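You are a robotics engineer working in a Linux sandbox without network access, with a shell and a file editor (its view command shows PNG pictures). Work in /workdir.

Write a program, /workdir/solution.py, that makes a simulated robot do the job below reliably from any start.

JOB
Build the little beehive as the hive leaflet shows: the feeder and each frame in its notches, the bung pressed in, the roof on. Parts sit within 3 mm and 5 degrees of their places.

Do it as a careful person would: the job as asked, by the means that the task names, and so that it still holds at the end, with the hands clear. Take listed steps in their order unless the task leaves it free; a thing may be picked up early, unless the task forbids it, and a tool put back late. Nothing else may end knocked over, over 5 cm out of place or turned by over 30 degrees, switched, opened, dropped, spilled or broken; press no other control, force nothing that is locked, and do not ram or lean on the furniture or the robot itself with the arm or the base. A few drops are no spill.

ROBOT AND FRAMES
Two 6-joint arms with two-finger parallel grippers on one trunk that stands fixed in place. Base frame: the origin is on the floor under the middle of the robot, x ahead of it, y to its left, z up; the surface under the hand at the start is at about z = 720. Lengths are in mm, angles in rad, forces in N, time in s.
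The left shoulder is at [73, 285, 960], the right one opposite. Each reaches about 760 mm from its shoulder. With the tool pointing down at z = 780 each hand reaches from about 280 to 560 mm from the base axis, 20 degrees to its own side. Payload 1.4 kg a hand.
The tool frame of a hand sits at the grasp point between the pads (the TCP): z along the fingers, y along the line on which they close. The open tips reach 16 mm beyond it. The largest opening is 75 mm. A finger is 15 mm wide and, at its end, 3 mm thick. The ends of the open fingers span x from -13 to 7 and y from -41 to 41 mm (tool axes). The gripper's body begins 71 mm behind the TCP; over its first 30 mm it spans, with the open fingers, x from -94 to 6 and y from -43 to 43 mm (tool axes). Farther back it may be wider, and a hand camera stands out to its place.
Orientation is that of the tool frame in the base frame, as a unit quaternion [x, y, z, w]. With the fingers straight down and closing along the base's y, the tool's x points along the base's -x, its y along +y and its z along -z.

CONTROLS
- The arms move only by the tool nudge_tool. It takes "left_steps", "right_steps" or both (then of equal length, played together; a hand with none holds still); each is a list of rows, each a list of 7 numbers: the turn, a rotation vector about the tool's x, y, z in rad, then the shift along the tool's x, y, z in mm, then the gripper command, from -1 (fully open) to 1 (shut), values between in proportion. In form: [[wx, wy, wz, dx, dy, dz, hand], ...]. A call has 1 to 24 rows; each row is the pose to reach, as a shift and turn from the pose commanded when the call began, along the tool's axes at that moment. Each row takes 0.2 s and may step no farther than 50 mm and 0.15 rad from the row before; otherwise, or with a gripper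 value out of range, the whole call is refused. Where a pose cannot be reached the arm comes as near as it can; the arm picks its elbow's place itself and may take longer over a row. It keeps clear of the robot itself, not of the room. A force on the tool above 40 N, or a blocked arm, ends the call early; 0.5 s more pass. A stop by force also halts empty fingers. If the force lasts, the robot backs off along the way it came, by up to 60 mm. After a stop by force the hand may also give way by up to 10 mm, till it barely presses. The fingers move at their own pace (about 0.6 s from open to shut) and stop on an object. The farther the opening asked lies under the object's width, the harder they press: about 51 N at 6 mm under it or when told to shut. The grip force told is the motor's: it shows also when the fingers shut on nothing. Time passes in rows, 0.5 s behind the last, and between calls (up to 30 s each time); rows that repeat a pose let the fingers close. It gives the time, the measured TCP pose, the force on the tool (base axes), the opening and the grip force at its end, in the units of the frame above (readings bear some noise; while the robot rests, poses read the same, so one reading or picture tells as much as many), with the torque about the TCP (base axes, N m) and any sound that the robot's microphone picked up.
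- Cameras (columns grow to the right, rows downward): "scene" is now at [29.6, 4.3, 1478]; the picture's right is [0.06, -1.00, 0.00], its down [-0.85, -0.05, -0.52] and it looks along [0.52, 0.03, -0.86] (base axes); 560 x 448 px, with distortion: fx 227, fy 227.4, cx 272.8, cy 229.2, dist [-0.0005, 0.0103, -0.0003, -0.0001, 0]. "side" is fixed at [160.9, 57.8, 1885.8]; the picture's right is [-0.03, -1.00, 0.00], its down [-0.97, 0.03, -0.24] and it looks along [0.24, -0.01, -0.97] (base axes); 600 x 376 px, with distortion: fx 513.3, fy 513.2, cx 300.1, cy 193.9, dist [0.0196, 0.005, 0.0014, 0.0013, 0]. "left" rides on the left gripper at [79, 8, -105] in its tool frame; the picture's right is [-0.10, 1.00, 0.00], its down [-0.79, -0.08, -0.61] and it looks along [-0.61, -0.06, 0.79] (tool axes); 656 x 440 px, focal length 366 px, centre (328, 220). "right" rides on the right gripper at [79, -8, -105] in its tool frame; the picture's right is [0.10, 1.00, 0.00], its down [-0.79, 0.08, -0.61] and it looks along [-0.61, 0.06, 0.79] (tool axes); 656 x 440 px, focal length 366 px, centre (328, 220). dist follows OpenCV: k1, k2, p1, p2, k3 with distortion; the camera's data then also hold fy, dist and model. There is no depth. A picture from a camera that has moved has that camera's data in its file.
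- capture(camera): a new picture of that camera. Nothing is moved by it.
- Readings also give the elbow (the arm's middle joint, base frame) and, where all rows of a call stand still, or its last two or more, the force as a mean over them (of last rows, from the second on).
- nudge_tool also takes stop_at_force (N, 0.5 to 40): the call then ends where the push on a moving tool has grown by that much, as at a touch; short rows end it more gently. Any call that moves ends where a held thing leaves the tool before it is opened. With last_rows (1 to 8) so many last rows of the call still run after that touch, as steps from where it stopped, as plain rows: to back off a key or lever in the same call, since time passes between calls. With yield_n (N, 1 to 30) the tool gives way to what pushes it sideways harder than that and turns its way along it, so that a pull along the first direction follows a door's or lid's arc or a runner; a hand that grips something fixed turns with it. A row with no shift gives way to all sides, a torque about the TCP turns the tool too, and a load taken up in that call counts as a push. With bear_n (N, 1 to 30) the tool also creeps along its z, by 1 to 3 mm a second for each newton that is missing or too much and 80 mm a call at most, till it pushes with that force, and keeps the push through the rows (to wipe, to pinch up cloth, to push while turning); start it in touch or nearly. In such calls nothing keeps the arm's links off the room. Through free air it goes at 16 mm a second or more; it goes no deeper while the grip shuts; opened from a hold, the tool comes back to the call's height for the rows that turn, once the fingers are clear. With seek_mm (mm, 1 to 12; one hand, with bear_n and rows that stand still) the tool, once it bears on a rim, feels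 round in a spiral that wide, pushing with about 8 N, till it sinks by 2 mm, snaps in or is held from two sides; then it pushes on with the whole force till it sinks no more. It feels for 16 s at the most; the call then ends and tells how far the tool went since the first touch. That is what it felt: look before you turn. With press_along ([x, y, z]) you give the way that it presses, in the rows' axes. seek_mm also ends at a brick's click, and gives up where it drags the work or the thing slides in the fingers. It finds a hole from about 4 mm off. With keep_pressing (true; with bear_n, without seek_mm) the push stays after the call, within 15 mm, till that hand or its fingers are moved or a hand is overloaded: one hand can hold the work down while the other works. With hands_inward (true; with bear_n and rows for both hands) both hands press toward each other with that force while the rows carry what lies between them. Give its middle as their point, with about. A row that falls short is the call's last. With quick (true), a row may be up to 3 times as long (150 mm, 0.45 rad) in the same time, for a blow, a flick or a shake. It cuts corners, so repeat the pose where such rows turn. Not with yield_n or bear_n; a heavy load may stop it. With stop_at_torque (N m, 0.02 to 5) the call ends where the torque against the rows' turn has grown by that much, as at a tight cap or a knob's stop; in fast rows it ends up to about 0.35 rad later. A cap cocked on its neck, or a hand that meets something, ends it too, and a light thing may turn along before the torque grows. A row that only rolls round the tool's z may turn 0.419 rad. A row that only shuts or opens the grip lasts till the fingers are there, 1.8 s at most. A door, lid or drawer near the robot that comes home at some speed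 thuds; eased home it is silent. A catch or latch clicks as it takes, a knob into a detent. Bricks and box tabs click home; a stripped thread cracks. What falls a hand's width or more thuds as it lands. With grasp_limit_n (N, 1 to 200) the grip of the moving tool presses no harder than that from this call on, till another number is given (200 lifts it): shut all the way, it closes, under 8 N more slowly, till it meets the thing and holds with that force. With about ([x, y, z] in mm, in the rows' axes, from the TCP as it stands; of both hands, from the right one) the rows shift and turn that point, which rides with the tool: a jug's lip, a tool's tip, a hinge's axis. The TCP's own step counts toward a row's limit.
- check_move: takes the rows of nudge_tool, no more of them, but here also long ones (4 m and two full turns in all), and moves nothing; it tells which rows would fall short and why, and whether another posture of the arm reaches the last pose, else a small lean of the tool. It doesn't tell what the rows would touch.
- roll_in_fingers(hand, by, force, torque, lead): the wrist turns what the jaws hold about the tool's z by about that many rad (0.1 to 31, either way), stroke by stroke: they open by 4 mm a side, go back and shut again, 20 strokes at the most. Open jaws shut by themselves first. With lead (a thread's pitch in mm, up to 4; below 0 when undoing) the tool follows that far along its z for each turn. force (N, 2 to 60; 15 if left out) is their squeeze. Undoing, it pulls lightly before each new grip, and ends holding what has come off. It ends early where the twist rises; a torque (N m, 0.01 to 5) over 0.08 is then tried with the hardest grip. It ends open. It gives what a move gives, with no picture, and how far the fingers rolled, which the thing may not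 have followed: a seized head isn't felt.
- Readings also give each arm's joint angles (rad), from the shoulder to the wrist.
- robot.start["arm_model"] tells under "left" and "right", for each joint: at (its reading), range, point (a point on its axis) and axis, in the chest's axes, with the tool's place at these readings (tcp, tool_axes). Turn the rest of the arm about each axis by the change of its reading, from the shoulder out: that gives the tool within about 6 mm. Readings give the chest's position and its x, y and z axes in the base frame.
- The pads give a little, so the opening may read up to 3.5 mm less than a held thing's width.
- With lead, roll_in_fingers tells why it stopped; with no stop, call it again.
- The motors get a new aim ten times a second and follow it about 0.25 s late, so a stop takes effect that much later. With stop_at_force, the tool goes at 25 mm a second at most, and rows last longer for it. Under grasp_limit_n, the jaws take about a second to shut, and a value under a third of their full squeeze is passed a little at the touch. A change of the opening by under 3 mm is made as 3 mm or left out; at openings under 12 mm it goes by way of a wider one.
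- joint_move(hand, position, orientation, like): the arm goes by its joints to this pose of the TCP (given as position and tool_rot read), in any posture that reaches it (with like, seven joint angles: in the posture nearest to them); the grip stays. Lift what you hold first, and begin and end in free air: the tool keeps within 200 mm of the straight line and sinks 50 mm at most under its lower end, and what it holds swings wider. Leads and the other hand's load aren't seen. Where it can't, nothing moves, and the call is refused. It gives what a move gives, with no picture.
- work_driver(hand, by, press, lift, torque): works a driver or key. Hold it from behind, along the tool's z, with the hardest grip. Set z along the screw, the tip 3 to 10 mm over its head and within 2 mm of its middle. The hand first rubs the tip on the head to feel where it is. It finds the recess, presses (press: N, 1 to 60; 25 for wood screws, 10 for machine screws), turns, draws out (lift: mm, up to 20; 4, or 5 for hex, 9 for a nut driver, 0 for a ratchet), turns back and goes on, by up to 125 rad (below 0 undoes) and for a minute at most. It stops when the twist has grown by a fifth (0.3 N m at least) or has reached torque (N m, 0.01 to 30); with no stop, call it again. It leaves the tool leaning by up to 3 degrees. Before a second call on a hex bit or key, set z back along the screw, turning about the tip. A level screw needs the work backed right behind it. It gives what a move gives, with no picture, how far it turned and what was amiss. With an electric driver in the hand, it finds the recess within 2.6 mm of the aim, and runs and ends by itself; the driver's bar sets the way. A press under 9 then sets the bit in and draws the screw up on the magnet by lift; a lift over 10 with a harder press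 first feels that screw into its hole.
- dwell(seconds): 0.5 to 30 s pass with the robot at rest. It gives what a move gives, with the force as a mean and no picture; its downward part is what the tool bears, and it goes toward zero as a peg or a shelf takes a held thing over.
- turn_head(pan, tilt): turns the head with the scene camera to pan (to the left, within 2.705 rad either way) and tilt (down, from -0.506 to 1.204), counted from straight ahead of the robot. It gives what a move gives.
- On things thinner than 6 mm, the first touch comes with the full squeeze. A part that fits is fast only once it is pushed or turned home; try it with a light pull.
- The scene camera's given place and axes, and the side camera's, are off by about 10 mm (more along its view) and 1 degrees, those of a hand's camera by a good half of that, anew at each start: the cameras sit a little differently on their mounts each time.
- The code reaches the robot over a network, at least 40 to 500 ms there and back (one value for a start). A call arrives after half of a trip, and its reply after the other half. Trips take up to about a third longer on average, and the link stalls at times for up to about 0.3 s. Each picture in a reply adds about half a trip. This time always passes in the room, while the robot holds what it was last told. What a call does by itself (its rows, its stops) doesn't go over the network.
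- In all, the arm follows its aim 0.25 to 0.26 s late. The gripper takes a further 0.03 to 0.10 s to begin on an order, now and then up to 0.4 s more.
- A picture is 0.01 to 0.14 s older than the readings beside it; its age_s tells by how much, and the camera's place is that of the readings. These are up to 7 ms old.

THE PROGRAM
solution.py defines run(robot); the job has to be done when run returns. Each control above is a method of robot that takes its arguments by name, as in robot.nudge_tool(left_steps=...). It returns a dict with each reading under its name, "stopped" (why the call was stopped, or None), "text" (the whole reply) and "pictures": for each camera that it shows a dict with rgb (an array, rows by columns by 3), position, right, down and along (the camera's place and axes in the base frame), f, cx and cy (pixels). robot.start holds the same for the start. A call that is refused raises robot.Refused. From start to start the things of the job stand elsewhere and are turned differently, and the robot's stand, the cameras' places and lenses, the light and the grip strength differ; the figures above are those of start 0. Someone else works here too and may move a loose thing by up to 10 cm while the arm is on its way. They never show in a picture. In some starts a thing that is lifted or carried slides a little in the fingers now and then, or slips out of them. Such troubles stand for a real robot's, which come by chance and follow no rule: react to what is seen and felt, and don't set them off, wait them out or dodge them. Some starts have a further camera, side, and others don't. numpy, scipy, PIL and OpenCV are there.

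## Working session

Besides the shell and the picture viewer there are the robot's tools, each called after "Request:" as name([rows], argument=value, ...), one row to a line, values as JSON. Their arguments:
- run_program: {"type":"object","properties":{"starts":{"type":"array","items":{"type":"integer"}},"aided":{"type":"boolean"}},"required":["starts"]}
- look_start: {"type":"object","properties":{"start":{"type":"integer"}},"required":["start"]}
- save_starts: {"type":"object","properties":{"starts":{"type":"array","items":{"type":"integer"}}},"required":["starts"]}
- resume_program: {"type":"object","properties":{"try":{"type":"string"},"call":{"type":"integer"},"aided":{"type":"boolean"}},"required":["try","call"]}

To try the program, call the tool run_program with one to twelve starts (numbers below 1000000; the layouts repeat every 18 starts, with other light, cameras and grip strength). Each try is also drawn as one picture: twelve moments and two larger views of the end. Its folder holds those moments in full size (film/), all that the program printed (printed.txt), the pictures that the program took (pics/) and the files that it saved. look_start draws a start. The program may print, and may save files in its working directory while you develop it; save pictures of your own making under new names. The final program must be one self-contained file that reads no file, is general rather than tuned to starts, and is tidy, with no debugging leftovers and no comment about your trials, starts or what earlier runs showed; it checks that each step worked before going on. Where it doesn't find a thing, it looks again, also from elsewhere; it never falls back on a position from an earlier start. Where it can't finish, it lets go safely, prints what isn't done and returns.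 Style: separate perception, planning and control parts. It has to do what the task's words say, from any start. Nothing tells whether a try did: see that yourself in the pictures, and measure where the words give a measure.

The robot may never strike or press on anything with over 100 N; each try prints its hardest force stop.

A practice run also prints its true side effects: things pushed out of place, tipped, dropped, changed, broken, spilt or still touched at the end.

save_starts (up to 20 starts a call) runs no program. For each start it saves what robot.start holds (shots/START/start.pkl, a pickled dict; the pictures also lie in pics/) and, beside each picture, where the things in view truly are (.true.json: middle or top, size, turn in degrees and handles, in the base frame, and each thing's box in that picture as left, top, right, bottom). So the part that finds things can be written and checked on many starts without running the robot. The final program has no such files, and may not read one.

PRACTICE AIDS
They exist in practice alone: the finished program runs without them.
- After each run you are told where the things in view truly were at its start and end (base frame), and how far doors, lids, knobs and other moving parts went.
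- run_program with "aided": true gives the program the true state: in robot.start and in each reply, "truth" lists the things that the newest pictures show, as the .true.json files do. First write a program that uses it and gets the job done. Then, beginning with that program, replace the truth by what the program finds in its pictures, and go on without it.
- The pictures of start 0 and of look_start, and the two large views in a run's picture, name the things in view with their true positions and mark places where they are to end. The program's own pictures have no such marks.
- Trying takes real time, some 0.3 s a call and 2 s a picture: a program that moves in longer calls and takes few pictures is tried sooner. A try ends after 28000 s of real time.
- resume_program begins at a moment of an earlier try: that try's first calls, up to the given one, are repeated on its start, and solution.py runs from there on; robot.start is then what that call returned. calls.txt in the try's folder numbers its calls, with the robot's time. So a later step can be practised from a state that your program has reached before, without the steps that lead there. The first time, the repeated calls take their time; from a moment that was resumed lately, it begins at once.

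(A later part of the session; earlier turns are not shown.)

```bash
cd /workdir && cat src/d_*.py src/e_*.py
```

```text
# ======================================================================================
# Perception I: fitting a body's edges to one picture
# ======================================================================================

BINS = 12


class Picture:
    """A camera picture, its lens, and maps of the nearest edge of each direction."""

    def __init__(self, data):
        self.rgb = data["rgb"]
        self.size = np.array(self.rgb.shape[1::-1])
        self.f = float(data["f"])
        self.centre = np.array([data["cx"], data["cy"]]) - 0.5
        self.lens = np.zeros(4)
        axes = np.array([data["right"], data["down"], data["along"]]).T
        self.told_pose = pose(data["position"], Rotation.from_matrix(axes).as_matrix())
        self.log = cv2.GaussianBlur(np.log(self.rgb.astype(np.float32) + 25), (0, 0), 0.6)
        self._maps = None

    def project(self, points):
        """Pixels of points; the lens's errors are its scale, its centre and its radial bend."""
        ray = points[..., :2] / np.maximum(points[..., 2:], 1.0)
        spread = np.minimum(ray[..., :1] ** 2 + ray[..., 1:] ** 2, 2.0)
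        return ray * (self.f * (1 + self.lens[0] + self.lens[3] * spread)) + (self.centre + self.lens[1:3])

    def inside(self, pixels, border=3):
        return ((pixels > border) & (pixels < self.size - 1 - border)).all(-1)

    def index(self, pixels):
        column = np.clip(pixels[..., 0] + 0.5, 0, self.size[0] - 1).astype(np.int32)
        return np.clip(pixels[..., 1] + 0.5, 0, self.size[1] - 1).astype(np.int32), column

    @property
    def maps(self):
        """Per direction and pixel: the way (x, y) to the nearest edge, and its strength."""
        if self._maps is None:
            y, x = np.mgrid[-5:6, -5:6]
            normals = [(np.cos(a), np.sin(a)) for a in np.arange(BINS) * np.pi / BINS]
            slopes = []
            for nx, ny in normals:
                across, along = x * nx + y * ny, y * nx - x * ny
                kernel = across * np.exp(-across ** 2 / 1.1 - along ** 2 / 9.0)
                slope = cv2.filter2D(self.log, -1, (kernel / (kernel * across).sum()).astype(np.float32))
                slopes.append(np.sqrt(np.einsum("ijk,ijk->ij", slope, slope)))
            strongest = np.max(slopes, axis=0)
            self.faint = float(np.clip(2.0 * np.percentile(strongest[::4, ::4], 25), 0.02, 0.06))
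            grid = np.dstack(np.meshgrid(*map(np.arange, self.size))).astype(np.float32)
            self._maps = np.zeros((BINS, *strongest.shape, 3), np.float16)
            for out, slope, (nx, ny) in zip(self._maps, slopes, normals):
                before, after = (cv2.warpAffine(slope, np.float32([[1, 0, s * nx], [0, 1, s * ny]]), tuple(self.size),
                                                borderMode=cv2.BORDER_REPLICATE) for s in (1, -1))
                edge = (slope > before) & (slope >= after) & (slope > 0.88 * strongest) & (slope > 0.8 * self.faint)
                edge[0, 0] = True
                _, label = cv2.distanceTransformWithLabels((~edge).astype(np.uint8), cv2.DIST_L2, 5,
                                                           labelType=cv2.DIST_LABEL_PIXEL)
                a, b, c = before[edge], slope[edge], after[edge]
                offset = np.clip(0.5 * (a - c) / np.minimum(a - 2 * b + c, -1e-9), -0.5, 0.5)
                table = np.c_[grid[edge] + offset[:, None] * [nx, ny], b * b / (b * b + self.faint ** 2)]
                nearest = table.astype(np.float32)[label - 1]
                nearest[..., :2] -= grid
                out[:] = nearest
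        return self._maps

    def nearest_edge(self, pixels, bins):
        rows, columns = self.index(pixels)
        found = self.maps[bins, rows, columns].astype(float)
        return found[..., :2] + np.stack([columns, rows], -1) - pixels, found[..., 2]

    def edge_offsets(self, pixels, normals, sigma):
        """Sub-pixel way along each normal to the edges near by, with a weight and a match score."""
        reach = np.ceil(3 * sigma + 1)
        steps = np.arange(-reach - 0.5, reach + 0.51, 0.5)
        line = pixels[:, None] + steps[:, None] * normals[:, None]
        tangents = normals[:, None, ::-1] * [-1, 1]
        profile = sum(cv2.remap(self.log, (line + k * tangents).astype(np.float32), None, cv2.INTER_LINEAR,
                                borderMode=cv2.BORDER_REPLICATE) for k in range(-2, 3)) / 5
        slope = np.linalg.norm(profile[:, 2:] - profile[:, :-2], axis=2)
        a, b, c = slope[:, :-2], slope[:, 1:-1], slope[:, 2:]
        way = steps[2:-2] + np.clip(0.25 * (a - c) / np.minimum(a - 2 * b + c, -1e-9), -0.5, 0.5)
        weight = ((b > a) & (b >= c)) * b * b / (b * b + self.faint ** 2) * np.exp(-way ** 2 / (2 * sigma ** 2))
        total = weight.sum(1)
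        return (weight * way).sum(1) / (total + 1e-9), total / (total + 0.25), weight.max(1)


def direction_bins(normals):
    return np.round(np.arctan2(normals[..., 1], normals[..., 0]) * BINS / np.pi).astype(int) % BINS


def unscreened(points, keep, screens):
    """Strikes from `keep` those points (given in the camera) that the screens hide."""
    for screen, S, grow in screens:
        back = inverse(S)
        if keep.any():
            keep[keep] = ~screen.hides(apply(back, points[keep]), back[:3, 3], grow, start=2.5)
    return keep


class Outline:
    """The edge points of a body that a picture should show, about evenly spread over it."""

    def __init__(self, picture, body, T, screens=(), spacing=4.0):
        index = body.visible(inverse(T)[:3, 3])
        points = apply(T, body.points[index])
        pixels = picture.project(points)
        step = picture.project(points + body.along[index] @ T[:3, :3].T) - pixels
        length = np.linalg.norm(step, axis=1)
        keep = (points[:, 2] > 20) & picture.inside(pixels)
        keep &= (index * 0.618034) % 1 < length * body.spacing / spacing
        keep = unscreened(points, keep, screens)
        self.index = index[keep]
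        self.points = body.points[self.index]
        self.pixels, self.lengths = pixels[keep], length[keep] * body.spacing
        self.normals = unit(step[keep])[:, ::-1] * [-1, 1]
        self.picture = picture

    def __len__(self):
        return len(self.index)

    def jacobian(self, T):
        """Pixels, and their motion along the normals per twist of the body and per error of the lens."""
        p, n, f = apply(T, self.points), self.normals, self.picture.f
        ray = p[:, :2] / p[:, 2:]
        outward = (n * ray).sum(1)
        a = np.c_[n, -outward] * (f / p[:, 2:]) @ T[:3, :3]
        return self.picture.project(p), np.c_[a, np.cross(self.points, a),
                                              f * outward, n, f * outward * (ray ** 2).sum(1)]


class Match:
    """A fitted pose in the camera, what the picture alone tells of it, and how well it fits."""

    def __init__(self, T, information=None, pull=None, score=0.0, count=0, merit=-np.inf):
        self.T, self.information, self.pull = T, information, pull
        self.score, self.count, self.merit = score, count, merit


def scatter_fit(picture, outline, T, covariance, starts):
    """Twists of T that fit best, found by running many starts to their nearest edges at once."""
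    J = outline.jacobian(T)[1][:, :6]
    spread = np.sqrt(np.median(np.einsum("ni,ij,nj->n", J, covariance, J)))
    twists = np.random.default_rng(0).normal(size=(starts, 6)) @ np.linalg.cholesky(covariance).T * 1.2
    twists[0] = 0
    prior, bins = np.linalg.inv(covariance), direction_bins(outline.normals)
    pairs = (J[:, :, None] * J[:, None]).reshape(-1, 36)
    widest = np.clip(0.6 * spread, 1.5, 7)
    for step, sigma in enumerate(np.r_[widest, np.geomspace(widest, 1.3, 9), 1.1]):
        poses = np.tile(np.eye(4), (len(twists), 1, 1))
        poses[:, :3, :3], poses[:, :3, 3] = Rotation.from_rotvec(twists[:, 3:]).as_matrix(), twists[:, :3]
        pixels = picture.project(apply(T @ poses, outline.points))
        way, strength = picture.nearest_edge(pixels, bins)
        error = (way * outline.normals).sum(-1)
        weight = strength * np.exp(-(error ** 2 + 0.2 * (way ** 2).sum(-1)) / (2.4 * sigma ** 2))
        weight *= picture.inside(pixels, 0)
        merit = 0.3 * weight.sum(1) - 0.5 * np.einsum("ki,ij,kj->k", twists, prior, twists)
        noise = 8 * sigma
        H = (weight @ pairs).reshape(-1, 6, 6) / noise + prior
        twists = twists + 1.3 * np.linalg.solve(H, ((weight * error) @ J / noise - twists @ prior)[..., None])[..., 0]
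        if step in (4, 7):
            twists = twists[np.argsort(-merit)[:max(8, len(twists) // 2)]]
    best = []
    for twist in twists[np.argsort(-merit)]:
        if len(best) < 3 and all(np.sqrt(np.mean((J @ (twist - other)) ** 2)) > 1.0 for other in best):
            best.append(twist)
    return best


def polish_fit(picture, body, T, expected, covariance, screens):
    """Sub-pixel fit from T on, held near the expected pose by its covariance."""
    prior = np.linalg.inv(covariance)
    for step, sigma in enumerate((2.0, 1.5, 1.2, 1.0, 1.0, 0.8, 0.8)):
        if step in (0, 3):
            outline = Outline(picture, body, T, screens)
            if len(outline) < 8:
                return Match(T)
        pixels, J = outline.jacobian(T)
        error, weight, score = picture.edge_offsets(pixels, outline.normals, sigma)
        hits = np.bincount(body.edge[outline.index], weight)[body.edge[outline.index]]
        weight = weight / (0.5 + 0.12 * hits)
        information, pull = J.T @ (J * weight[:, None]), J.T @ (weight * error)
        off = to_twist(inverse(expected) @ T)
        match = Match(T, information, pull, score.mean(), len(outline),
                      0.3 * (score - 0.3).sum() - 0.5 * off @ prior @ off)
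        T = T @ from_twist(1.2 * np.linalg.solve(information[:6, :6] + prior, pull[:6] - prior @ off))
    return match


def fit_body(picture, body, T, covariance, screens=(), starts=120):
    """Best fit of the body near the pose T (in the camera), whose twist has this covariance."""
    outline = Outline(picture, body, T, screens)
    if len(outline) > 350:
        outline = Outline(picture, body, T, screens, spacing=4.0 * len(outline) / 300)
    if len(outline) < 8:
        return Match(T)
    fits = [polish_fit(picture, body, T @ from_twist(twist), T, covariance, screens)
            for twist in scatter_fit(picture, outline, T, covariance, starts)]
    return max(fits, key=lambda match: match.merit)
# ======================================================================================
# Perception II: one Kalman filter over the arms' errors and the places of all parts
# ======================================================================================

SLOP = np.radians(0.12)


def spread(mm, degrees):
    """Covariance of a twist; each of the two may be one number or three."""
    return np.diag(np.r_[np.broadcast_to(mm, 3), np.radians(np.broadcast_to(degrees, 3))] ** 2.0)


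def doubt_about(centre, mm, degrees):
    """Covariance of a part that may have shifted, and turned about a point or pose given in its own axes."""
    A = adjoint(centre if centre.ndim == 2 else pose(centre))
    return A @ spread(mm, degrees) @ A.T


ARM_ERRORS = {"offset": np.diag(np.radians([1.5, 1.5, 2, 2, 2, 2]) ** 2),
              "flex": np.diag([0, 0.003, 0.003, 0.012, 0.012, 0.012]) ** 2,
              "slop": np.eye(6) * SLOP ** 2,
              "base": spread(7, 0.7),
              "mount": spread(4.5, 0.7),
              "lens": np.diag([0.003, 2.5, 2.5, 0.008]) ** 2}


def chain(a, b):
    """Product of two poses, each with the Jacobian of its twist."""
    return a[0] @ b[0], adjoint(inverse(b[0])) @ a[1] + b[1]


def seen_from(a, b):
    return chain((inverse(a[0]), -adjoint(a[0]) @ a[1]), b)


class World:
    """What is believed of the arms and parts. A part's pose is kept in the axes of the hand or part that holds it."""

    def __init__(self):
        self.value, self.rows, self.P = {}, {}, np.zeros((0, 0))
        self.holder, self.reading, self.width = {}, {}, {}
        self.surveyed = False
        for hand in SIDE:
            for key, covariance in ARM_ERRORS.items():
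                value = {"base": shoulder(hand), "mount": CAMERA_MOUNT[hand]}.get(key, np.zeros(len(covariance)))
                self._set((hand, key), value, covariance)

    def _set(self, key, value, covariance, J=None):
        """Gives a key a new value: a function of the state so far (J), plus fresh uncertainty."""
        size = len(covariance)
        J = np.zeros((size, len(self.P))) if J is None else J
        if key not in self.rows:
            self.rows[key] = slice(len(self.P), len(self.P) + size)
            self.P, J = np.pad(self.P, (0, size)), np.pad(J, ((0, 0), (0, size)))
        rows, cross = self.rows[key], J @ self.P
        self.P[rows], self.P[:, rows] = cross, cross.T
        self.P[rows, rows] = cross @ J.T + covariance
        self.value[key] = value

    def _own(self, key):
        return self.value[key], np.eye(len(self.P))[self.rows[key]]

    # ---- the arms

    def read(self, hand, tool):
        """Takes in the tool pose that the motors tell."""
        q = joint_angles(shoulder(hand), tool)
        kept = np.exp(-np.sum((q - self.reading.get(hand, q)) ** 2) / 0.6 ** 2)
        slop, J = self._own((hand, "slop"))
        self._set((hand, "slop"), kept * slop, (1 - kept ** 2) * ARM_ERRORS["slop"], kept * J)
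        self.reading[hand] = q

    def held(self, hand):
        return next((name for name, holder in self.holder.items() if holder == hand), None)

    def _torques(self, hand, q):
        name = self.held(hand)
        load = (part_of(name).mass, apply(self.value[name], part_of(name).body.middle)) if name else ()
        return gravity_torques(link_poses(shoulder(hand), q), *load)

    def bias(self, hand, q):
        """How far the true joint angles lie from those read."""
        return (self.value[hand, "offset"] + self.value[hand, "slop"]
                + self.value[hand, "flex"] * self._torques(hand, q))

    def links(self, hand):
        return link_poses(self.value[hand, "base"], self.posture(hand))

    def tool(self, hand):
        base, J = self._own((hand, "base"))
        links = self.links(hand)
        back = inverse(links[-1])
        J = adjoint(back @ base) @ J
        turns = np.array([adjoint(back @ link)[:, 3 + axis] for link, axis in zip(links, JOINT_AXES)]).T
        J[:, self.rows[hand, "offset"]] = J[:, self.rows[hand, "slop"]] = turns
        J[:, self.rows[hand, "flex"]] = turns * self._torques(hand, self.reading[hand])
        return links[-1], J

    def camera(self, hand):
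        return chain(self.tool(hand), self._own((hand, "mount")))

    def reading_for(self, hand, tool):
        """The tool pose that the motors will tell when the tool truly has this pose."""
        q = joint_angles(self.value[hand, "base"], tool)
        return link_poses(shoulder(hand), q - self.bias(hand, q - self.value[hand, "offset"]))[-1]

    # ---- the parts

    def frame(self, name):
        """Pose and Jacobian of a part, or of a hand's tool."""
        if name in SIDE:
            return self.tool(name)
        holder = self.holder[name]
        return chain(self.frame(holder), self._own(name)) if holder else self._own(name)

    def pose(self, name):
        if name in SIDE:
            return self.links(name)[-1]
        return self.pose(self.holder[name]) @ self.value[name] if self.holder[name] else self.value[name]

    def posture(self, hand):
        return self.reading[hand] + self.bias(hand, self.reading[hand])

    def put(self, name, T, covariance, on=None, holder=None):
        """Believes a part to have the pose T, in the room or relative to another frame."""
        place = (T, np.zeros((6, len(self.P))))
        place = chain(self.frame(on), place) if on else place
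        place = seen_from(self.frame(holder), place) if holder else place
        self._set(name, place[0], covariance, place[1])
        self.holder[name] = holder

    def hand_to(self, name, holder, covariance):
        self.put(name, pose(), covariance, on=name, holder=holder)

    def root(self, name):
        """The part at the bottom of the pile that this one belongs to."""
        holder = self.holder[name]
        return name if holder is None or holder in SIDE else self.root(holder)

    def pile(self, name):
        """A part and all that it carries."""
        return [name] + [above for other, holder in self.holder.items() if holder == name for above in self.pile(other)]

    def doubt(self, name, covariance):
        self.P[self.rows[name], self.rows[name]] += covariance

    def forget(self, name):
        self.holder.pop(name, None)

    def relative(self, a, b):
        """Pose of b in a, and its covariance."""
        T, J = seen_from(self.frame(a), self.frame(b))
        return T, J @ self.P @ J.T

    def in_camera(self, hand, name):
        T, J = seen_from(self.camera(hand), self.frame(name))
        return T, J @ self.P @ J.T + spread(0.2, 0.05)

    # ---- measurements

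    def _update(self, measure, information, pull):
        """Iterated update; measure() gives the measurement's offset from the belief, and its Jacobian."""
        prior, step = dict(self.value), np.zeros(len(self.P))
        for _ in range(3):
            offset, H = measure()
            gain = self.P @ H.T @ np.linalg.inv(np.eye(len(H)) + information @ H @ self.P @ H.T)
            step = gain @ (pull + information @ (offset + H @ step))
            for key, value in prior.items():
                change = step[self.rows[key]]
                self.value[key] = value @ from_twist(change) if value.ndim == 2 else value + change
        self.P = self.P - gain @ information @ H @ self.P
        self.P = (self.P + self.P.T) / 2

    def take_match(self, hand, name, match, lens, noise=spread(0.15, 0.05)):
        def measure():
            T, J = seen_from(self.camera(hand), self.frame(name))
            now, lens_J = self._own((hand, "lens"))
            return np.r_[to_twist(inverse(T) @ match.T), lens - now], np.vstack([J, lens_J])

        soften = np.linalg.inv(np.eye(10) + match.information @ np.pad(noise, (0, 4)))
        self._update(measure, soften @ match.information, soften @ match.pull)

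    def take_fact(self, a, b, T, covariance):
        """Learns that b has the pose T in a."""
        def measure():
            now, J = seen_from(self.frame(a), self.frame(b))
            return to_twist(inverse(now) @ T), J

        self._update(measure, np.linalg.inv(covariance), np.zeros(6))
```

```bash
cd /workdir && cat src/f_*.py src/g_*.py
```

```text
# ======================================================================================
# Perception III: searching pictures for a part that may lie anywhere
# ======================================================================================

CELL = 3.0


def colour_map(picture, material):
    """How well each pixel's hue suits a material, judged against the wood that fills most of the picture."""
    log = cv2.GaussianBlur(np.log(picture.rgb.astype(np.float32) + 6), (0, 0), 1.2)
    red, yellow = log[..., 0] - log[..., 1], log[..., 1] - log[..., 2]
    wooden = (red > 0.15) & (yellow > 0.25) & (picture.rgb[..., 0] > 70)
    if wooden.sum() > 500:
        red, yellow = red - np.median(red[wooden]), yellow - np.median(yellow[wooden])
    else:
        red, yellow = red - 0.35, yellow - 0.5
    lead = {"paint": -red - 0.25, "metal": np.minimum(-yellow - 0.08, red + 0.45), "comb": yellow - 0.25}[material]
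    return (0.5 + 0.5 * np.tanh(lead / 0.1)) * (picture.rgb.max(2) > 25)


class View:
    """A picture with its camera's pose and the arms that stood in its way."""

    def __init__(self, world, hand, picture):
        self.world, self.hand, self.picture = world, hand, picture
        self.camera, J = world.camera(hand)
        if "floor" in world.holder:
            J = seen_from(world.frame("floor"), (self.camera, J))[1]
        self.back, self.doubt = inverse(self.camera), J @ world.P @ J.T + spread(1.0, 0.15)
        self.arms = [(body, self.back @ T, 2.0) for body, T in arm_bodies(world, hand)[:1]]
        self.arms += [(body, self.back @ T, 6.0) for body, T in arm_bodies(world, OTHER[hand])]
        self.colour = functools.lru_cache(maxsize=None)(functools.partial(colour_map, picture))

    def screens(self, name):
        """All that may hide a part: bodies, their poses in the camera, and how far to keep from their outlines."""
        return self.arms + [(part_of(other).body, self.back @ self.world.pose(other), 0.3)
                            for other in self.world.holder if other != name]

    def colours(self, name, T):
        """How well each of a part's coloured faces that are in sight shows its colour."""
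        part = part_of(name)
        points = np.reshape([point for point, _ in part.patches], (-1, 3))
        seen = apply(T, points)
        pixels = self.picture.project(seen)
        shown = unscreened(seen, (seen[:, 2] > 20) & self.picture.inside(pixels), self.screens(name))
        shown &= ~part.body.hides(points, inverse(T)[:3, 3])
        rows, columns = self.picture.index(pixels)
        return [self.colour(part.patches[k][1])[rows[k], columns[k]] for k in np.flatnonzero(shown)]

    def evidence(self, name):
        """Per direction and pixel, how much nearer an edge of no other known thing is than usual; and where arms are."""
        near = (m[..., 2] * np.exp(-(m[..., 0] ** 2 + m[..., 1] ** 2) / 12.0) for m in map(np.float32, self.picture.maps))
        evidence = np.array([n - 0.6 * cv2.blur(n, (25, 25)) for n in near])
        covered = np.zeros(evidence.shape[1:], np.uint8)
        for body, S, _ in self.screens(name):
            if body.spacing:
                outline = Outline(self.picture, body, S, spacing=0.1)
                for (u, v), (a, b), number in zip(outline.pixels, outline.normals, direction_bins(outline.normals)):
                    cv2.line(evidence[number], (int(u + 3 * b), int(v - 3 * a)), (int(u - 3 * b), int(v + 3 * a)), 0, 5)
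            else:
                for corners in (apply(S, solid.corners) for solid in body.solids):
                    if (corners[:, 2] > 5).any():
                        hull = cv2.convexHull(np.clip(self.picture.project(corners), -3000, 3000).astype(np.int32))
                        cv2.fillConvexPoly(covered, hull, 1)
        return evidence, cv2.dilate(covered, np.ones((7, 7), np.uint8)) > 0


def top_features(part, rest):
    """Edge points (with their directions) and colour patches that show from above when the part lies so."""
    body = part.body
    eyes = [apply(inverse(rest), np.array([400.0 * a, 400.0 * b, 1000])) for a in BOTH for b in BOTH]
    votes = sum(np.bincount(body.visible(eye), minlength=len(body.points)) for eye in eyes)
    index = np.flatnonzero(votes >= 3)
    index = index[np.argsort((index * 0.618034) % 1)[:110]]
    patches = [(apply(rest, point), material) for point, material in part.patches
               if not any(body.hides(point[None], eye)[0] for eye in eyes)]
    return apply(rest, body.points[index]), body.along[index] @ rest[:3, :3].T, patches


def kept(method):
    """Keeps a method's results in its object."""
    def wrapper(self, *arguments):
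        if (method, arguments) not in self.kept:
            self.kept[method, arguments] = method(self, *arguments)
        return self.kept[method, arguments]

    return wrapper


class Sweep:
    """Tries a part at every turn and every place between two corners, in several views at once."""

    def __init__(self, views, name, low, high):
        self.views, self.part = views, part_of(name)
        self.evidence = [view.evidence(name) for view in views]
        self.border = int(self.part.body.radius / CELL) + 2
        self.xs, self.ys = (np.arange(low[k] - self.border * CELL, high[k] + self.border * CELL, CELL) for k in (0, 1))
        self.ground = np.dstack([*np.meshgrid(self.xs, self.ys, indexing="ij"), np.zeros((len(self.xs), len(self.ys)))])
        self.kept = {}

    @kept
    def level(self, z):
        """For each view: rays to the places at a height, their pixels, and which of them show."""
        out = []
        for view, (_, covered) in zip(self.views, self.evidence):
            seen = apply(view.back, self.ground + z * UP).astype(np.float32)
            pixels = view.picture.project(seen)
            index = tuple(map(np.int16, view.picture.index(pixels)))
            shown = (seen[..., 2] > 20) & view.picture.inside(pixels) & ~covered[index]
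            out.append((seen[..., :2] / np.maximum(seen[..., 2:], 1), index, shown))
        return out

    def pooled(self, z, values):
        shown = [shown for _, _, shown in self.level(z)]
        return ((sum(v * s for v, s in zip(values, shown)) + 0.05) / (sum(shown) + 0.5)).astype(np.float32)

    @kept
    def edges(self, z, heading, slope):
        values = []
        for view, (evidence, _), (ray, index, _) in zip(self.views, self.evidence, self.level(z)):
            way = view.back[:3, :3] @ (turn("z", heading) @ turn("y", -slope))[:3, 0]
            values.append(evidence[(direction_bins((way[:2] - ray * way[2])[..., ::-1] * [-1, 1]), *index)])
        return self.pooled(z, values)

    @kept
    def colours(self, z, material):
        return self.pooled(z, [view.colour(material)[index] for view, (_, index, _) in zip(self.views, self.level(z))])

    def window(self, layer, point):
        i, j = (self.border + np.round(point[:2] / CELL)).astype(int)
        return layer[i:i + len(self.xs) - 2 * self.border, j:j + len(self.ys) - 2 * self.border]

    def best(self, rest, count):
        """The best poses of the part, lying so, each with its score."""
        rest = pose(-apply(rest, self.part.body.middle) * [1, 1, 0]) @ rest
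        points, along, patches = top_features(self.part, rest)
        turns = len(self.part.alike) if rest[2, 2] ** 2 > 0.99 else 1
        yaws = np.arange(0, 360 / turns, min(15, 1.3 * np.degrees(1 / self.border)))
        scores = []
        for R in (turn("z", yaw)[:3, :3] for yaw in yaws):
            score = 0
            for point, way in zip(points @ R.T, along @ R.T):
                heading, slope = np.round(np.degrees([np.arctan2(way[1], way[0]), np.arcsin(np.clip(way[2], -1, 1))]) / 15)
                slope *= -1 if heading % 24 >= 12 else 1
                score += self.window(self.edges(5 * round(point[2] / 5), 15 * (heading % 12), 15 * slope), point)
            score /= len(points)
            for point, material in patches:
                score += 0.3 / len(patches) * self.window(self.colours(10 * round(point[2] / 10), material), R @ point)
            scores.append(score)
        best, which = np.max(scores, 0), np.argmax(scores, 0)
        peaks = np.argwhere(best >= cv2.dilate(best, np.ones((7, 7), np.uint8)))
        return [(best[i, j], shift(self.xs[self.border + i], self.ys[self.border + j]) @ turn("z", yaws[which[i, j]]) @ rest)
                for i, j in peaks[np.argsort(-best[tuple(peaks.T)])[:count]]]


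def lying_doubt(part, T, mm=3.0, degrees=2.5):
    """Covariance of a part that was found lying at about T: it may stand on a board or lean on its edge."""
    level = inverse(T) @ pose(apply(T, part.body.middle))
    return doubt_about(level, (mm, mm, min(5.0, 2.5 * part.wobble)), (part.wobble, part.wobble, degrees))


class Sighting:
    """A guess of a part's pose, fitted to one view after the other and rated by them all."""

    def __init__(self, name, T, covariance):
        self.name, self.T, self.covariance = name, T, covariance
        self.hits, self.count, self.colours, self.match = 0.0, 0, [], None

    def add(self, view):
        A = adjoint(inverse(self.T) @ view.camera)
        slip = A @ view.doubt @ A.T
        T = view.back @ self.T
        if not self.count:
            slip = self._less_lateral(slip, T)
        self.match = match = fit_body(view.picture, part_of(self.name).body, T, self.covariance + slip,
                                      view.screens(self.name), starts=250 if np.trace(slip[3:, 3:]) > 1e-3 else 80)
        if match.count:
            told = match.information[:6, :6]
            gain = self.covariance @ np.linalg.inv(np.eye(6) + told @ (self.covariance + slip))
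            if match.score > 0.45:
                self.T = self.T @ from_twist(gain @ (match.pull[:6] + told @ to_twist(inverse(T) @ match.T)))
                self.covariance = self.covariance - 0.85 * gain @ told @ self.covariance
            outline = Outline(view.picture, part_of(self.name).body, match.T, view.screens(self.name), spacing=0.1)
            share = np.minimum(outline.lengths / 4, 1)
            self.hits += share @ view.picture.edge_offsets(outline.pixels, outline.normals, 0.9)[2]
            self.count += share.sum()
            self.colours += view.colours(self.name, match.T)
        return self

    def _less_lateral(self, slip, T):
        """A guess made from a picture lies about right across that picture, wherever its camera truly was."""
        middle = part_of(self.name).body.middle
        ray = unit(middle - inverse(T)[:3, 3])
        H = np.vstack([skew(ray) @ np.c_[np.eye(3), -skew(middle)] / 3.0, np.r_[0, 0, 0, self.T[2, :3]] / 0.03])
        return slip - slip @ H.T @ np.linalg.solve(H @ slip @ H.T + np.eye(4), H @ slip)

    @property
    def rating(self):
        """How well the part fits, from 0 to about 1."""
        return (self.hits + 0.3 * 25) / (self.count + 25) + 0.25 * (sum(self.colours) + 1.2) / (len(self.colours) + 2) - 0.15

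    @property
    def weight(self):
        """How much speaks for the guess, all told."""
        return (self.rating - 0.45) * (self.count + 25)

    def differs(self, other):
        part = part_of(self.name)
        apart = np.linalg.norm(apply(self.T, part.body.middle) - apply(other.T, part.body.middle))
        return apart > 20 or min(gap(self.T, other.T @ T)[1] for T in part.alike) > 30


def is_taken(world, name, T):
    """Whether another known part fills the room that this one would take at T."""
    body = part_of(name).body
    others = [(part_of(other).body, world.pose(other)) for other in world.holder if other != name]
    return (distances(apply(T, body.box_middles), others, 1.0) < -2).mean() > 0.4


def search(views, name, rests, low, high, guesses=(), fits=6):
    """Sightings of a part that suit the views, the best first."""
    part, sweep = part_of(name), Sweep(views, name, low, high)
    found = sorted((entry for rest in rests for entry in sweep.best(rest, fits)), key=lambda entry: -entry[0])
    guesses = [*guesses, *[T for _, T in found if not is_taken(views[0].world, name, T)][:fits]]

    def sight(T):
        sighting = Sighting(name, T, lying_doubt(part, T))
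        for view in sorted(views, key=lambda v: -len(Outline(v.picture, part.body, v.back @ T, v.arms))):
            sighting.add(view)
        return sighting

    sightings = sorted(map(sight, guesses), key=lambda sighting: -sighting.weight)
    sightings += [sight(best.T @ T) for best in sightings[:1] for T in part.lookalikes]
    sightings = [s for s in sightings if apply(s.T, part.body.corners)[:, 2].min() > TABLE - 9]
    return sorted(sightings, key=lambda sighting: -sighting.weight)
# ======================================================================================
# Planning I: free space and routes through it
# ======================================================================================

TRUNK = Body([block((-100, 115), (-380, 380), (800, 905)), block((-100, 75), (-75, 75), (0, 1600))], 0)
TABLE_TOP = Body([block((0, 2000), (-2000, 2000), (0, TABLE))], 0)
# What stands round the hive's floor, in the floor's axes: the leaflet behind it and the shelf to the right.
SURROUNDINGS = Body([*[block((168 + 0.25 * z, 380), (-215, 215), (z, z + 55)) for z in range(0, 275, 55)],
                     block((-700, 700), (-1200, -652), (-700, 1200))], 0)
# Room that the arms keep out of till they have seen what is there.
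UNSEEN = Body([block((150, 2000), (-2000, 2000), (0, 850)), block((560, 2000), (-280, 280), (0, 1000)),
               block((-500, 2000), (-2000, -640), (0, 2000))], 0)
TRAVEL_GAP = 18.0


def arm_bodies(world, hand):
    links = world.links(hand)
    return [(gripper_body(round(world.width[hand])), links[-1])] + [(body, links[k]) for k, body in LINK_BODIES]


def obstacles(world, without=()):
    """Bodies and their poses: the room and all parts but those named."""
    bodies = [(TRUNK, pose()), (TABLE_TOP, pose())]
    bodies += [(part_of(name).body, world.pose(name)) for name in world.holder if name not in without]
    if "floor" in world.holder:
        bodies.append((SURROUNDINGS, world.pose("floor")))
    return bodies + ([] if world.surveyed else [(UNSEEN, pose())])


def distances(points, bodies, limit):
    """Distance of points (any shape) from the nearest body, no more than limit."""
    flat = points.reshape(-1, 3)
    out = np.broadcast_to(limit, points.shape[:-1]).astype(float).ravel()
    low, high = flat.min(0) - out.max(), flat.max(0) + out.max()
    for body, T in bodies:
        middle, half = apply(T, body.middle), np.abs(T[:3, :3]) @ (body.high - body.middle)
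        if (middle + half > low).all() and (middle - half < high).all():
            out = body.distance(apply(inverse(T), flat), out)
    return out.reshape(points.shape[:-1])


class Space:
    """Where one arm may be, among the given bodies and with the given load (a part and its pose in the tool)."""

    def __init__(self, world, hand, bodies, load=None):
        self.hand, self.bodies, self.load = hand, bodies, load
        self.base, self.bias = world.value[hand, "base"], world.bias(hand, world.reading[hand])

    @classmethod
    def now(cls, world, hand):
        name = world.held(hand)
        bodies = obstacles(world, world.pile(name) if name else ()) + arm_bodies(world, OTHER[hand])
        return cls(world, hand, bodies, name and (part_of(name), world.value[name]))

    def solve(self, tools):
        """Postures for tool poses, and how far (rad) they stay from the joints' limits."""
        q = joint_angles(self.base, tools)
        return q, np.where(q[..., 2] > 0.3, joint_margin(q - self.bias), -1.0)

    def tool(self, q):
        return link_poses(self.base, q)[..., -1, :, :]

    def clearance(self, q, width, limit=30.0):
        """For each of several postures, the least gap that the arm and its load leave."""
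        balls = arm_balls(round(width))
        links = link_poses(self.base, q)
        points = np.concatenate([apply(links[:, k], balls[balls[:, 0] == k, 1:4]) for k in (1, 2, 3, 6)], 1)
        radii = balls[:, 4] + 2.0 * (balls[:, 4] > 0)
        gaps = (distances(points, self.bodies, radii + limit) - radii).min(1)
        if self.load:
            part, grip = self.load
            poses, arm = links[:, -1] @ grip, balls[:, 0] < 6
            own = distances(apply(inverse(poses), points[:, arm]), [(part.body, pose())], radii[arm] + limit) - radii[arm]
            gaps = np.min([gaps, own.min(1), distances(apply(poses, part.skin), self.bodies, limit).min(1)], 0)
        return gaps

    def sweep(self, a, b, step=12.0):
        """Postures from a to b, about `step` mm apart."""
        return np.linspace(a, b, 2 + int(travel(a, b) / step))

    def route(self, start, goal, width):
        """Postures to pass through from start to goal, or None. Near its ends a route may run close to things."""
        ends = np.array([start, goal])
        tools, end_gaps = self.tool(ends), self.clearance(ends, width)
        ways = [shift(z=up) @ T @ shift(z=-back) for T in tools for up, back in
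                ((25, 0), (60, 0), (120, 0), (200, 0), (0, 30), (0, 80), (70, 70), (160, 90))]
        ways += [shift(x, y, 0) @ T for T in tools for x, y in ((-60, 0), (0, 50), (0, -50))]
        between, margin = self.solve(np.array(ways))
        high = [(heading, lean, 1.75, 1.1, 0, 0) for heading in (-0.9, -0.4, 0, 0.4, 0.9) for lean in (-0.5, 0.05)]
        middles = [(start + goal) / 2 + [0, -lift, 0, 0, 0, 0] for lift in (0.2, 0.45, 0.7)]
        middles += [end + [0, -lift, 0, 0, 0, 0] for end in ends for lift in (0.3, 0.6)]
        nodes = np.vstack([ends, between[margin > 0.03], high, middles])
        nodes = nodes[(joint_margin(nodes - self.bias) > 0.03) | (np.arange(len(nodes)) < 2)]

        def free(postures):
            away = travel(postures[:, None], ends)
            needed = np.minimum(TRAVEL_GAP, (end_gaps - 1.5 + 0.12 * np.maximum(away - 25, 0)).min(1))
            return self.clearance(postures, width) >= needed

        nodes = nodes[free(nodes)]
        lengths = travel(nodes[:, None], nodes) + 40
        tried = np.zeros(lengths.shape, bool)
        for _ in range(150):
            before = dijkstra(lengths, indices=0, return_predecessors=True)[1]
            if before[1] < 0:
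                break
            path = [1]
            while path[0]:
                path.insert(0, before[path[0]])
            for a, b in zip(path, path[1:]):
                if not tried[a, b] and not free(self.sweep(nodes[a], nodes[b], 16.0)).all():
                    lengths[a, b] = lengths[b, a] = np.inf
                    break
                tried[a, b] = tried[b, a] = True
            else:
                return nodes[path]
        return None


def travel(a, b):
    """About how far (mm) the hand moves between two postures."""
    return np.linalg.norm((a - b) * [450, 450, 350, 220, 190, 110], axis=-1)
```

```bash
cd /workdir && cat src/h_*.py src/i_*.py src/j_*.py
```

```text
# ======================================================================================
# Planning II: which hand takes a part how, and where it changes its grip on the way
# ======================================================================================

APPROACH = 55.0


def offset_of(name, A, B):
    """How far the corners of a part lie apart in two poses, at most."""
    part = part_of(name)
    corners = apply(A, part.body.corners)
    return min(np.linalg.norm(corners - apply(B @ T, part.body.corners), axis=1).max() for T in part.alike)


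def misfit(world, name):
    """How far a part's middle lies beside its place, and how far its corners lie above it."""
    seat, part = SEATS[name], part_of(name)
    T = inverse(world.pose(seat.base) @ seat.place) @ world.pose(name)
    T = min((T @ alike for alike in part.alike), key=lambda T: abs(yaw_of(T)))
    return (np.linalg.norm((apply(T, part.body.middle) - part.body.middle)[:2]),
            (apply(T, part.body.corners) - part.body.corners)[:, 2].max())


def free_height(part, T, bodies):
    """How far a part must rise from T to be clear of the things round it."""
    heights = np.arange(20.0, 140.0, 5.0)
    gaps = distances(apply(T, part.skin) + heights[:, None, None] * UP, bodies, 12.0).min(1)
    return heights[np.argmax(gaps >= min(gaps.max(), 12.0) - 0.5)]


def handover_poses(part):
    """Poses of a part in free air, where both hands can reach it."""
    faces = [turn("x", a) for a in (0, 90, 180, 270)] + [turn("y", a) for a in (90, 270)]
    return [shift(400, 0, 1030) @ turn("z", yaw) @ turn("x", tilt) @ face @ pose(-part.body.middle)
            for yaw in range(0, 360, 30) for tilt in (0, 30, -30) for face in faces]


def resting_poses(world, name, bodies):
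    """Free places where a part can be set down upright, to be taken anew."""
    part, poses = part_of(name), []
    yaws = [turn("z", yaw) for yaw in range(0, 360, 30)]
    if name == "crown" and "box" in world.holder:
        return [world.pose("box") @ shift(z=BOX_HEIGHT) @ yaw for yaw in yaws]
    if name == "slide":
        return poses
    wide = name in ("box", "roof")
    floor = world.pose("floor")
    for x, y in itertools.product((-150, -80, 0), (320, 390) if wide else (-500, -430, -170, -80, 80)):
        for yaw in yaws:
            T = floor @ shift(x, y, BOARD - TABLE if wide else 0) @ yaw @ part.rests[0]
            if distances(apply(shift(z=16) @ T, part.skin), bodies, 15.0).min() > 14:
                poses.append(T)
    return poses


@functools.lru_cache(maxsize=None)
def pair_cost(giving, taking):
    """Cost of one hand joining the other on a part; infinite where they would touch."""
    balls = arm_balls(round(taking.opening))
    balls = balls[balls[:, 0] == 6]
    bodies = [gripper_body(round(giving.opening)), gripper_body(round(giving.width))]
    bodies += [body for link, body in LINK_BODIES if link == 6]
    poses = [inverse(giving.T @ shift(z=-a)) @ taking.T @ shift(z=-b) for a, b in ((0, 0), (0, 20), (0, 50), (20, 0), (50, 0))]
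    gaps = distances(apply(np.array(poses), balls[:, 1:4]), [(body, pose()) for body in bodies], balls[:, 4] + 20)
    least = (gaps - balls[:, 4]).min()
    return np.inf if least < 6 else (20 - least) / 14


class Stop:
    """A pose of a part on its way, where a hand takes it or lets it go."""

    def __init__(self, T, in_air=False):
        self.T, self.in_air, self.rise = T, in_air, 0.0 if in_air else None


class Itinerary:
    """Finds the cheapest way to bring a part to one of several goal poses.

    Costs are first reckoned from reach alone. Clearance is only checked for the way that looks
    best, over and over, until that way proves free."""

    def __init__(self, world, name, goals, shunned=()):
        self.world, self.name, self.part = world, name, part_of(name)
        self.holder = world.holder[name] if world.holder[name] in SIDE else None
        self.grasps = list(self.part.grasps)
        self.least_margin, self.least_gap = (0.0, 0.0) if self.holder else (0.06, 1.2)
        if self.holder:
            width = world.width[self.holder]
            near = min(self.grasps, key=lambda g: abs(g.width - width) + gap(g.T, inverse(world.value[name]))[0])
            self.grasps.append(Grasp(inverse(world.value[name]), near.width, near.opening, 0.0))
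        self.bodies = obstacles(world, world.pile(name))
        self.stops, self.costs, self.checked = [], {hand: [] for hand in SIDE}, set()
        self.add([Stop(world.pose(name))] + [Stop(T) for T in goals])
        self.goals = np.arange(1, len(self.stops))
        self.pairs = np.zeros((len(self.grasps),) * 2)
        for hand, grasp in shunned:
            if grasp in self.grasps:
                self.costs[hand][0, self.grasps.index(grasp)] += 1.0

    def add(self, stops):
        tools = np.array([stop.T for stop in stops])[:, None] @ np.array([grasp.T for grasp in self.grasps])
        for hand in SIDE:
            space = Space(self.world, hand, ())
            q, margin = space.solve(tools)
            margin = np.minimum(margin, space.solve(tools @ shift(z=-APPROACH))[1])
            cost = 4 * np.maximum(0.3 - margin, 0) + 0.1 * q[..., 4] ** 2 + 0.03 * q[..., 5] ** 2
            cost = np.where(margin > self.least_margin, cost + 0.5 * np.array([g.cost for g in self.grasps]), np.inf)
            self.costs[hand] = np.vstack([*self.costs[hand], *cost])
        self.stops += stops

    def check(self, s, hand, g):
        """Works out the true cost of a grasp at a stop, and of the next cheapest ones there too."""
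        stop, costs = self.stops[s], self.costs[hand][s]
        if stop.rise is None:
            stop.rise = free_height(self.part, stop.T, self.bodies)
        around = Space(self.world, hand, self.bodies)
        itself = Space(self.world, hand, self.bodies + [(self.part.body, stop.T)] * (self.name != "bung"))
        for k in [g, *[k for k in np.argsort(costs) if (s, hand, k) not in self.checked and k != g][:5]]:
            self.checked.add((s, hand, k))
            if np.isfinite(costs[k]):
                grasp = self.grasps[k]
                T = stop.T @ grasp.T
                coming = itself.solve(np.array([T @ shift(z=-d) for d in (0, 10, 22, 36, APPROACH)]))[0]
                rising, margin = around.solve(np.array([shift(z=stop.rise * share) @ T for share in (0.3, 0.6, 1)]))
                least = min(itself.clearance(coming, grasp.opening, 8.0).min(), around.clearance(rising, grasp.width, 8.0).min())
                free = least > self.least_gap and margin.min() > self.least_margin
                costs[k] += 0.15 * max(6 - least, 0) + 2 * max(0.2 - margin.min(), 0) if free else np.inf

    def arms_meet(self, s, giver, g, taker, k):
        stop, width = self.stops[s], self.grasps[k].opening
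        space = Space(self.world, giver, ())
        links = link_poses(space.base, space.solve(stop.T @ self.grasps[g].T)[0])
        space = Space(self.world, taker, [(body, links[link]) for link, body in LINK_BODIES])
        tools = np.array([stop.T @ self.grasps[k].T @ shift(z=-d) for d in (0, APPROACH)])
        return space.clearance(space.solve(tools)[0], width).min() < 12

    def cheapest(self, changes):
        """The best way with so many changes of grip, as legs: (hand, grasp, stop it is brought to)."""
        in_air = np.array([stop.in_air for stop in self.stops])
        usable = np.arange(len(self.stops)) > self.goals[-1]
        ways = {hand: [(self.costs[hand][s, g], [(hand, g, s)])
                       for g, s in enumerate(self.goals[self.costs[hand][self.goals].argmin(0)])] for hand in SIDE}
        for _ in range(changes):
            longer = {hand: [(np.inf, [])] * len(self.grasps) for hand in SIDE}
            for giver, taker in itertools.product(SIDE, SIDE):
                taking = self.costs[taker] + [cost for cost, _ in ways[taker]]
                stops = np.flatnonzero(usable & (~in_air | (giver != taker)) & np.isfinite(taking.min(1) + self.costs[giver].min(1)))
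                grips = np.flatnonzero(np.isfinite(taking[stops]).any(0))
                if len(stops):
                    total = (self.costs[giver][stops, :, None] + taking[np.ix_(stops, grips)][:, None]
                             + np.where(in_air[stops, None, None], self.pairs[:, grips], 0.5))
                    for g, options in enumerate(total.transpose(1, 0, 2)):
                        s, k = np.unravel_index(options.argmin(), options.shape)
                        if options[s, k] < longer[giver][g][0]:
                            longer[giver][g] = (options[s, k], [(giver, g, stops[s])] + ways[taker][grips[k]][1])
            ways = longer
        if self.holder:
            return ways[self.holder][-1]
        return min(((cost + self.costs[hand][0, g], legs) for hand in SIDE for g, (cost, legs) in enumerate(ways[hand])),
                   key=lambda way: way[0])

    def proves_free(self, legs):
        starts = [None if self.holder else 0] + [s for _, _, s in legs]
        for (giver, g, s), (taker, k, _) in zip(legs, legs[1:]):
            if self.stops[s].in_air and ("pairs", g) not in self.checked:
                self.checked.add(("pairs", g))
                self.pairs[g] = [pair_cost(self.grasps[g], other) for other in self.grasps]
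                return False
        unchecked = [(s, hand, g) for (hand, g, end), start in zip(legs, starts) for s in (start, end)
                     if s is not None and (s, hand, g) not in self.checked]
        for entry in unchecked:
            if entry not in self.checked:
                self.check(*entry)
        for (giver, g, s), (taker, k, _) in zip(legs, legs[1:]):
            if not unchecked and self.stops[s].in_air and self.arms_meet(s, giver, g, taker, k):
                self.costs[taker][s, k] = np.inf
                return False
        return not unchecked

    def plan(self, most_changes=2):
        """Legs of the way, each (hand, grasp, stop); None where there is no way."""
        for changes in range(most_changes + 1):
            if changes == 1:
                self.add([Stop(T) for T in resting_poses(self.world, self.name, self.bodies)]
                         + [Stop(T, in_air=True) for T in handover_poses(self.part)])
            for _ in range(400):
                cost, legs = self.cheapest(changes)
                if not np.isfinite(cost):
                    break
                if self.proves_free(legs):
                    self.cost = cost
                    return [(hand, self.grasps[g], self.stops[s]) for hand, g, s in legs]
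        return None
# ======================================================================================
# Planning III: where to look from
# ======================================================================================

PARK = np.array([0.0, -0.5, 1.75, 1.3, 0.0, 0.0])
FREE_RAY = unit(np.array([0.0, -0.3, 1.0]))


def viewpoint(world, hand, target, distance, direction, subjects=(), earlier=()):
    """A posture that shows the target in the part of the picture that the fingers leave free; None if there is none.

    The line of sight is to run near `direction`, apart from the earlier ones, and unblocked to the subjects."""
    space, mount = Space.now(world, hand), world.value[hand, "mount"]
    ray = mount[:3, :3] @ FREE_RAY
    angles = itertools.product(range(-135, 136, 15), range(-20, 71, 10), (0, -25, 25, -50, 50))
    turns = np.tile(np.eye(4), (19 * 10 * 5, 1, 1))
    turns[:, :3, :3] = Rotation.from_euler("ZYX", np.array(list(angles)) * [1, -1, 1], degrees=True).as_matrix()
    farther = np.repeat([1.0, 1.25, 1.55], len(turns))
    tools = np.concatenate([pose(target) @ turns @ DOWN @ pose(-mount[:3, 3] - ray * distance * k) for k in (1, 1.25, 1.55)])
    q, margin = space.solve(tools)
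    rays = tools[:, :3, :3] @ ray
    cost = (4 * (1 - rays @ unit(np.array(direction, float))) + 1.5 * (farther - 1) + 2 * np.maximum(0.3 - margin, 0)
            + 0.15 * q[:, 4] ** 2 + 0.1 * q[:, 5] ** 2 + 0.0003 * travel(q, world.posture(hand)))
    for other in earlier:
        cost += 1.5 * np.exp((rays @ other - 1) / 0.06)
    order = np.flatnonzero(margin > 0.08)
    order = order[np.argsort(cost[order])][:600]
    best = (np.inf, None)
    for batch in np.array_split(order, 1 + len(order) // 30):
        if not len(batch) or cost[batch[0]] > best[0]:
            break
        for k in batch[space.clearance(q[batch], world.width[hand]) > 26][:8]:
            hidden = [hidden_share(world, hand, name, tools[k] @ mount[:, 3]) for name in subjects]
            best = min(best, (cost[k] + 3 * max(hidden, default=0), q[k]), key=lambda option: option[0])
    return best[1]


def hidden_share(world, hand, name, eye):
    """Share of a part's edges that other things hide from the eye."""
    body, T = part_of(name).body, world.pose(name)
    points = body.points[::1 + len(body.points) // 150]
    points = apply(T, points[~body.hides(points, (inverse(T) @ eye)[:3])])
    hidden = np.zeros(len(points), bool)
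    for other, S in obstacles(world, [name])[2:] + arm_bodies(world, OTHER[hand]):
        hidden |= other.hides(apply(inverse(S), points), (inverse(S) @ eye)[:3], start=2.5)
    return hidden.mean()
# ======================================================================================
# Control I: moving the arms and the fingers
# ======================================================================================

MOST_ROWS = 24


class Mishap(Exception):
    """Something did not go as planned; the step is taken up anew from what is then seen."""


def grip_command(width):
    return float(np.clip(1 - 2 * width / OPEN_WIDTH, -1, 1))


class Arms:
    """Sends the arms to true poses, by way of the readings that the motors will give there."""

    def __init__(self, robot, world):
        self.robot, self.world = robot, world
        self.told, self.command = {}, {hand: -1.0 for hand in SIDE}
        self._take(robot.start)

    def _take(self, reply):
        self.reply = reply
        for hand in SIDE:
            self.told[hand] = pose(reply[f"{hand}_position"], Rotation.from_quat(reply[f"{hand}_tool_rot"]).as_matrix())
            self.world.read(hand, self.told[hand])
            self.world.width[hand] = float(reply[f"{hand}_width"])

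    def _nudge(self, hand, readings, **options):
        """One call through these readings; gives why it stopped early, or None."""
        twists = [to_twist(inverse(self.told[hand]) @ reading) for reading in readings]
        rows = [[*map(float, v[3:]), *map(float, v[:3]), self.command[hand]] for v in twists]
        self._take(self.robot.nudge_tool(**{f"{hand}_steps": rows}, **options))
        return self.reply["stopped"]

    def _play(self, hand, readings, step, **options):
        """Passes through finely spaced readings, `step` mm a row."""
        while len(readings):
            rows, last, k = [], self.told[hand], 0
            while k < len(readings) and len(rows) < MOST_ROWS:
                ahead = [max(mm / step, degrees / min(7.5, 0.22 * step)) for mm, degrees in
                         (gap(last, reading) for reading in readings[k:k + 40])]
                if ahead[0] > 1:
                    last = blend(last, readings[k], 0.95 / ahead[0])
                else:
                    k += next((n for n, size in enumerate(ahead) if size > 1), len(ahead))
                    last = readings[k - 1]
                rows.append(last)
            readings = readings[k:]
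            stopped = self._nudge(hand, rows, **options)
            if stopped:
                return stopped
        return None

    def go(self, hand, posture, opening=None):
        """Goes to a posture by a free route; the fingers may change their opening on the way."""
        space = Space.now(self.world, hand)
        route = space.route(self.world.posture(hand), posture, max(self.world.width[hand], opening or 0))
        if route is None:
            raise Mishap(f"no free route for the {hand} arm")
        for number, (a, b) in enumerate(zip(route, route[1:]), 2):
            if opening and number == len(route):
                self.command[hand] = grip_command(opening)
            readings = [self.world.reading_for(hand, T) for T in space.tool(space.sweep(a, b, 8.0))]
            stopped = self._play(hand, readings[1:], 30.0 if space.load else 42.0)
            if stopped:
                raise Mishap(f"the {hand} arm was stopped: {stopped}")

    def line(self, hand, tool, step=20.0, share=1.0, **options):
        """Goes straight to a tool pose, or a share of the way; gives why it stopped early, or None."""
        start, goal = self.told[hand], self.world.reading_for(hand, tool)
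        count = 1 + int(4 * max(gap(start, goal)) / step)
        return self._play(hand, [blend(start, goal, share * k / count) for k in range(1, count + 1)], step, **options)

    def stray(self, hand, tool, back, points):
        """How far points that ride with the tool lie from their places at a tool pose: across `back`, and along it."""
        error = apply(self.world.pose(hand), points) - apply(tool, points)
        along = error @ back
        return np.linalg.norm(error - np.outer(along, back), axis=1).max(), along.mean()

    def line_up(self, hand, tool, back, points, tolerance, nearest):
        """Gets in line with a tool pose that lies ahead, coming no nearer than told.

        Each short move also goes a little on, which keeps the joints' friction acting the same way."""
        for _ in range(7):
            across, along = self.stray(hand, tool, back, points)
            if across < tolerance:
                return True
            self.line(hand, pose(back * max(along - 1.2, nearest)) @ tool, share=0.7 if across < 3 else 0.9)
        return False

    def park(self, hand):
        if travel(self.world.posture(hand), PARK) > 40:
            self.go(hand, PARK)

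    def fingers(self, hand, width, **options):
        """Sets the opening; 0 shuts the fingers on what lies between them."""
        self.command[hand] = grip_command(width)
        self._nudge(hand, [self.told[hand]] * 3, **options)
        for _ in range(3):
            before = self.world.width[hand]
            if abs(before - width) < 2.0:
                break
            self._nudge(hand, [self.told[hand]], **options)
            if abs(self.world.width[hand] - before) < 0.4:
                break
```

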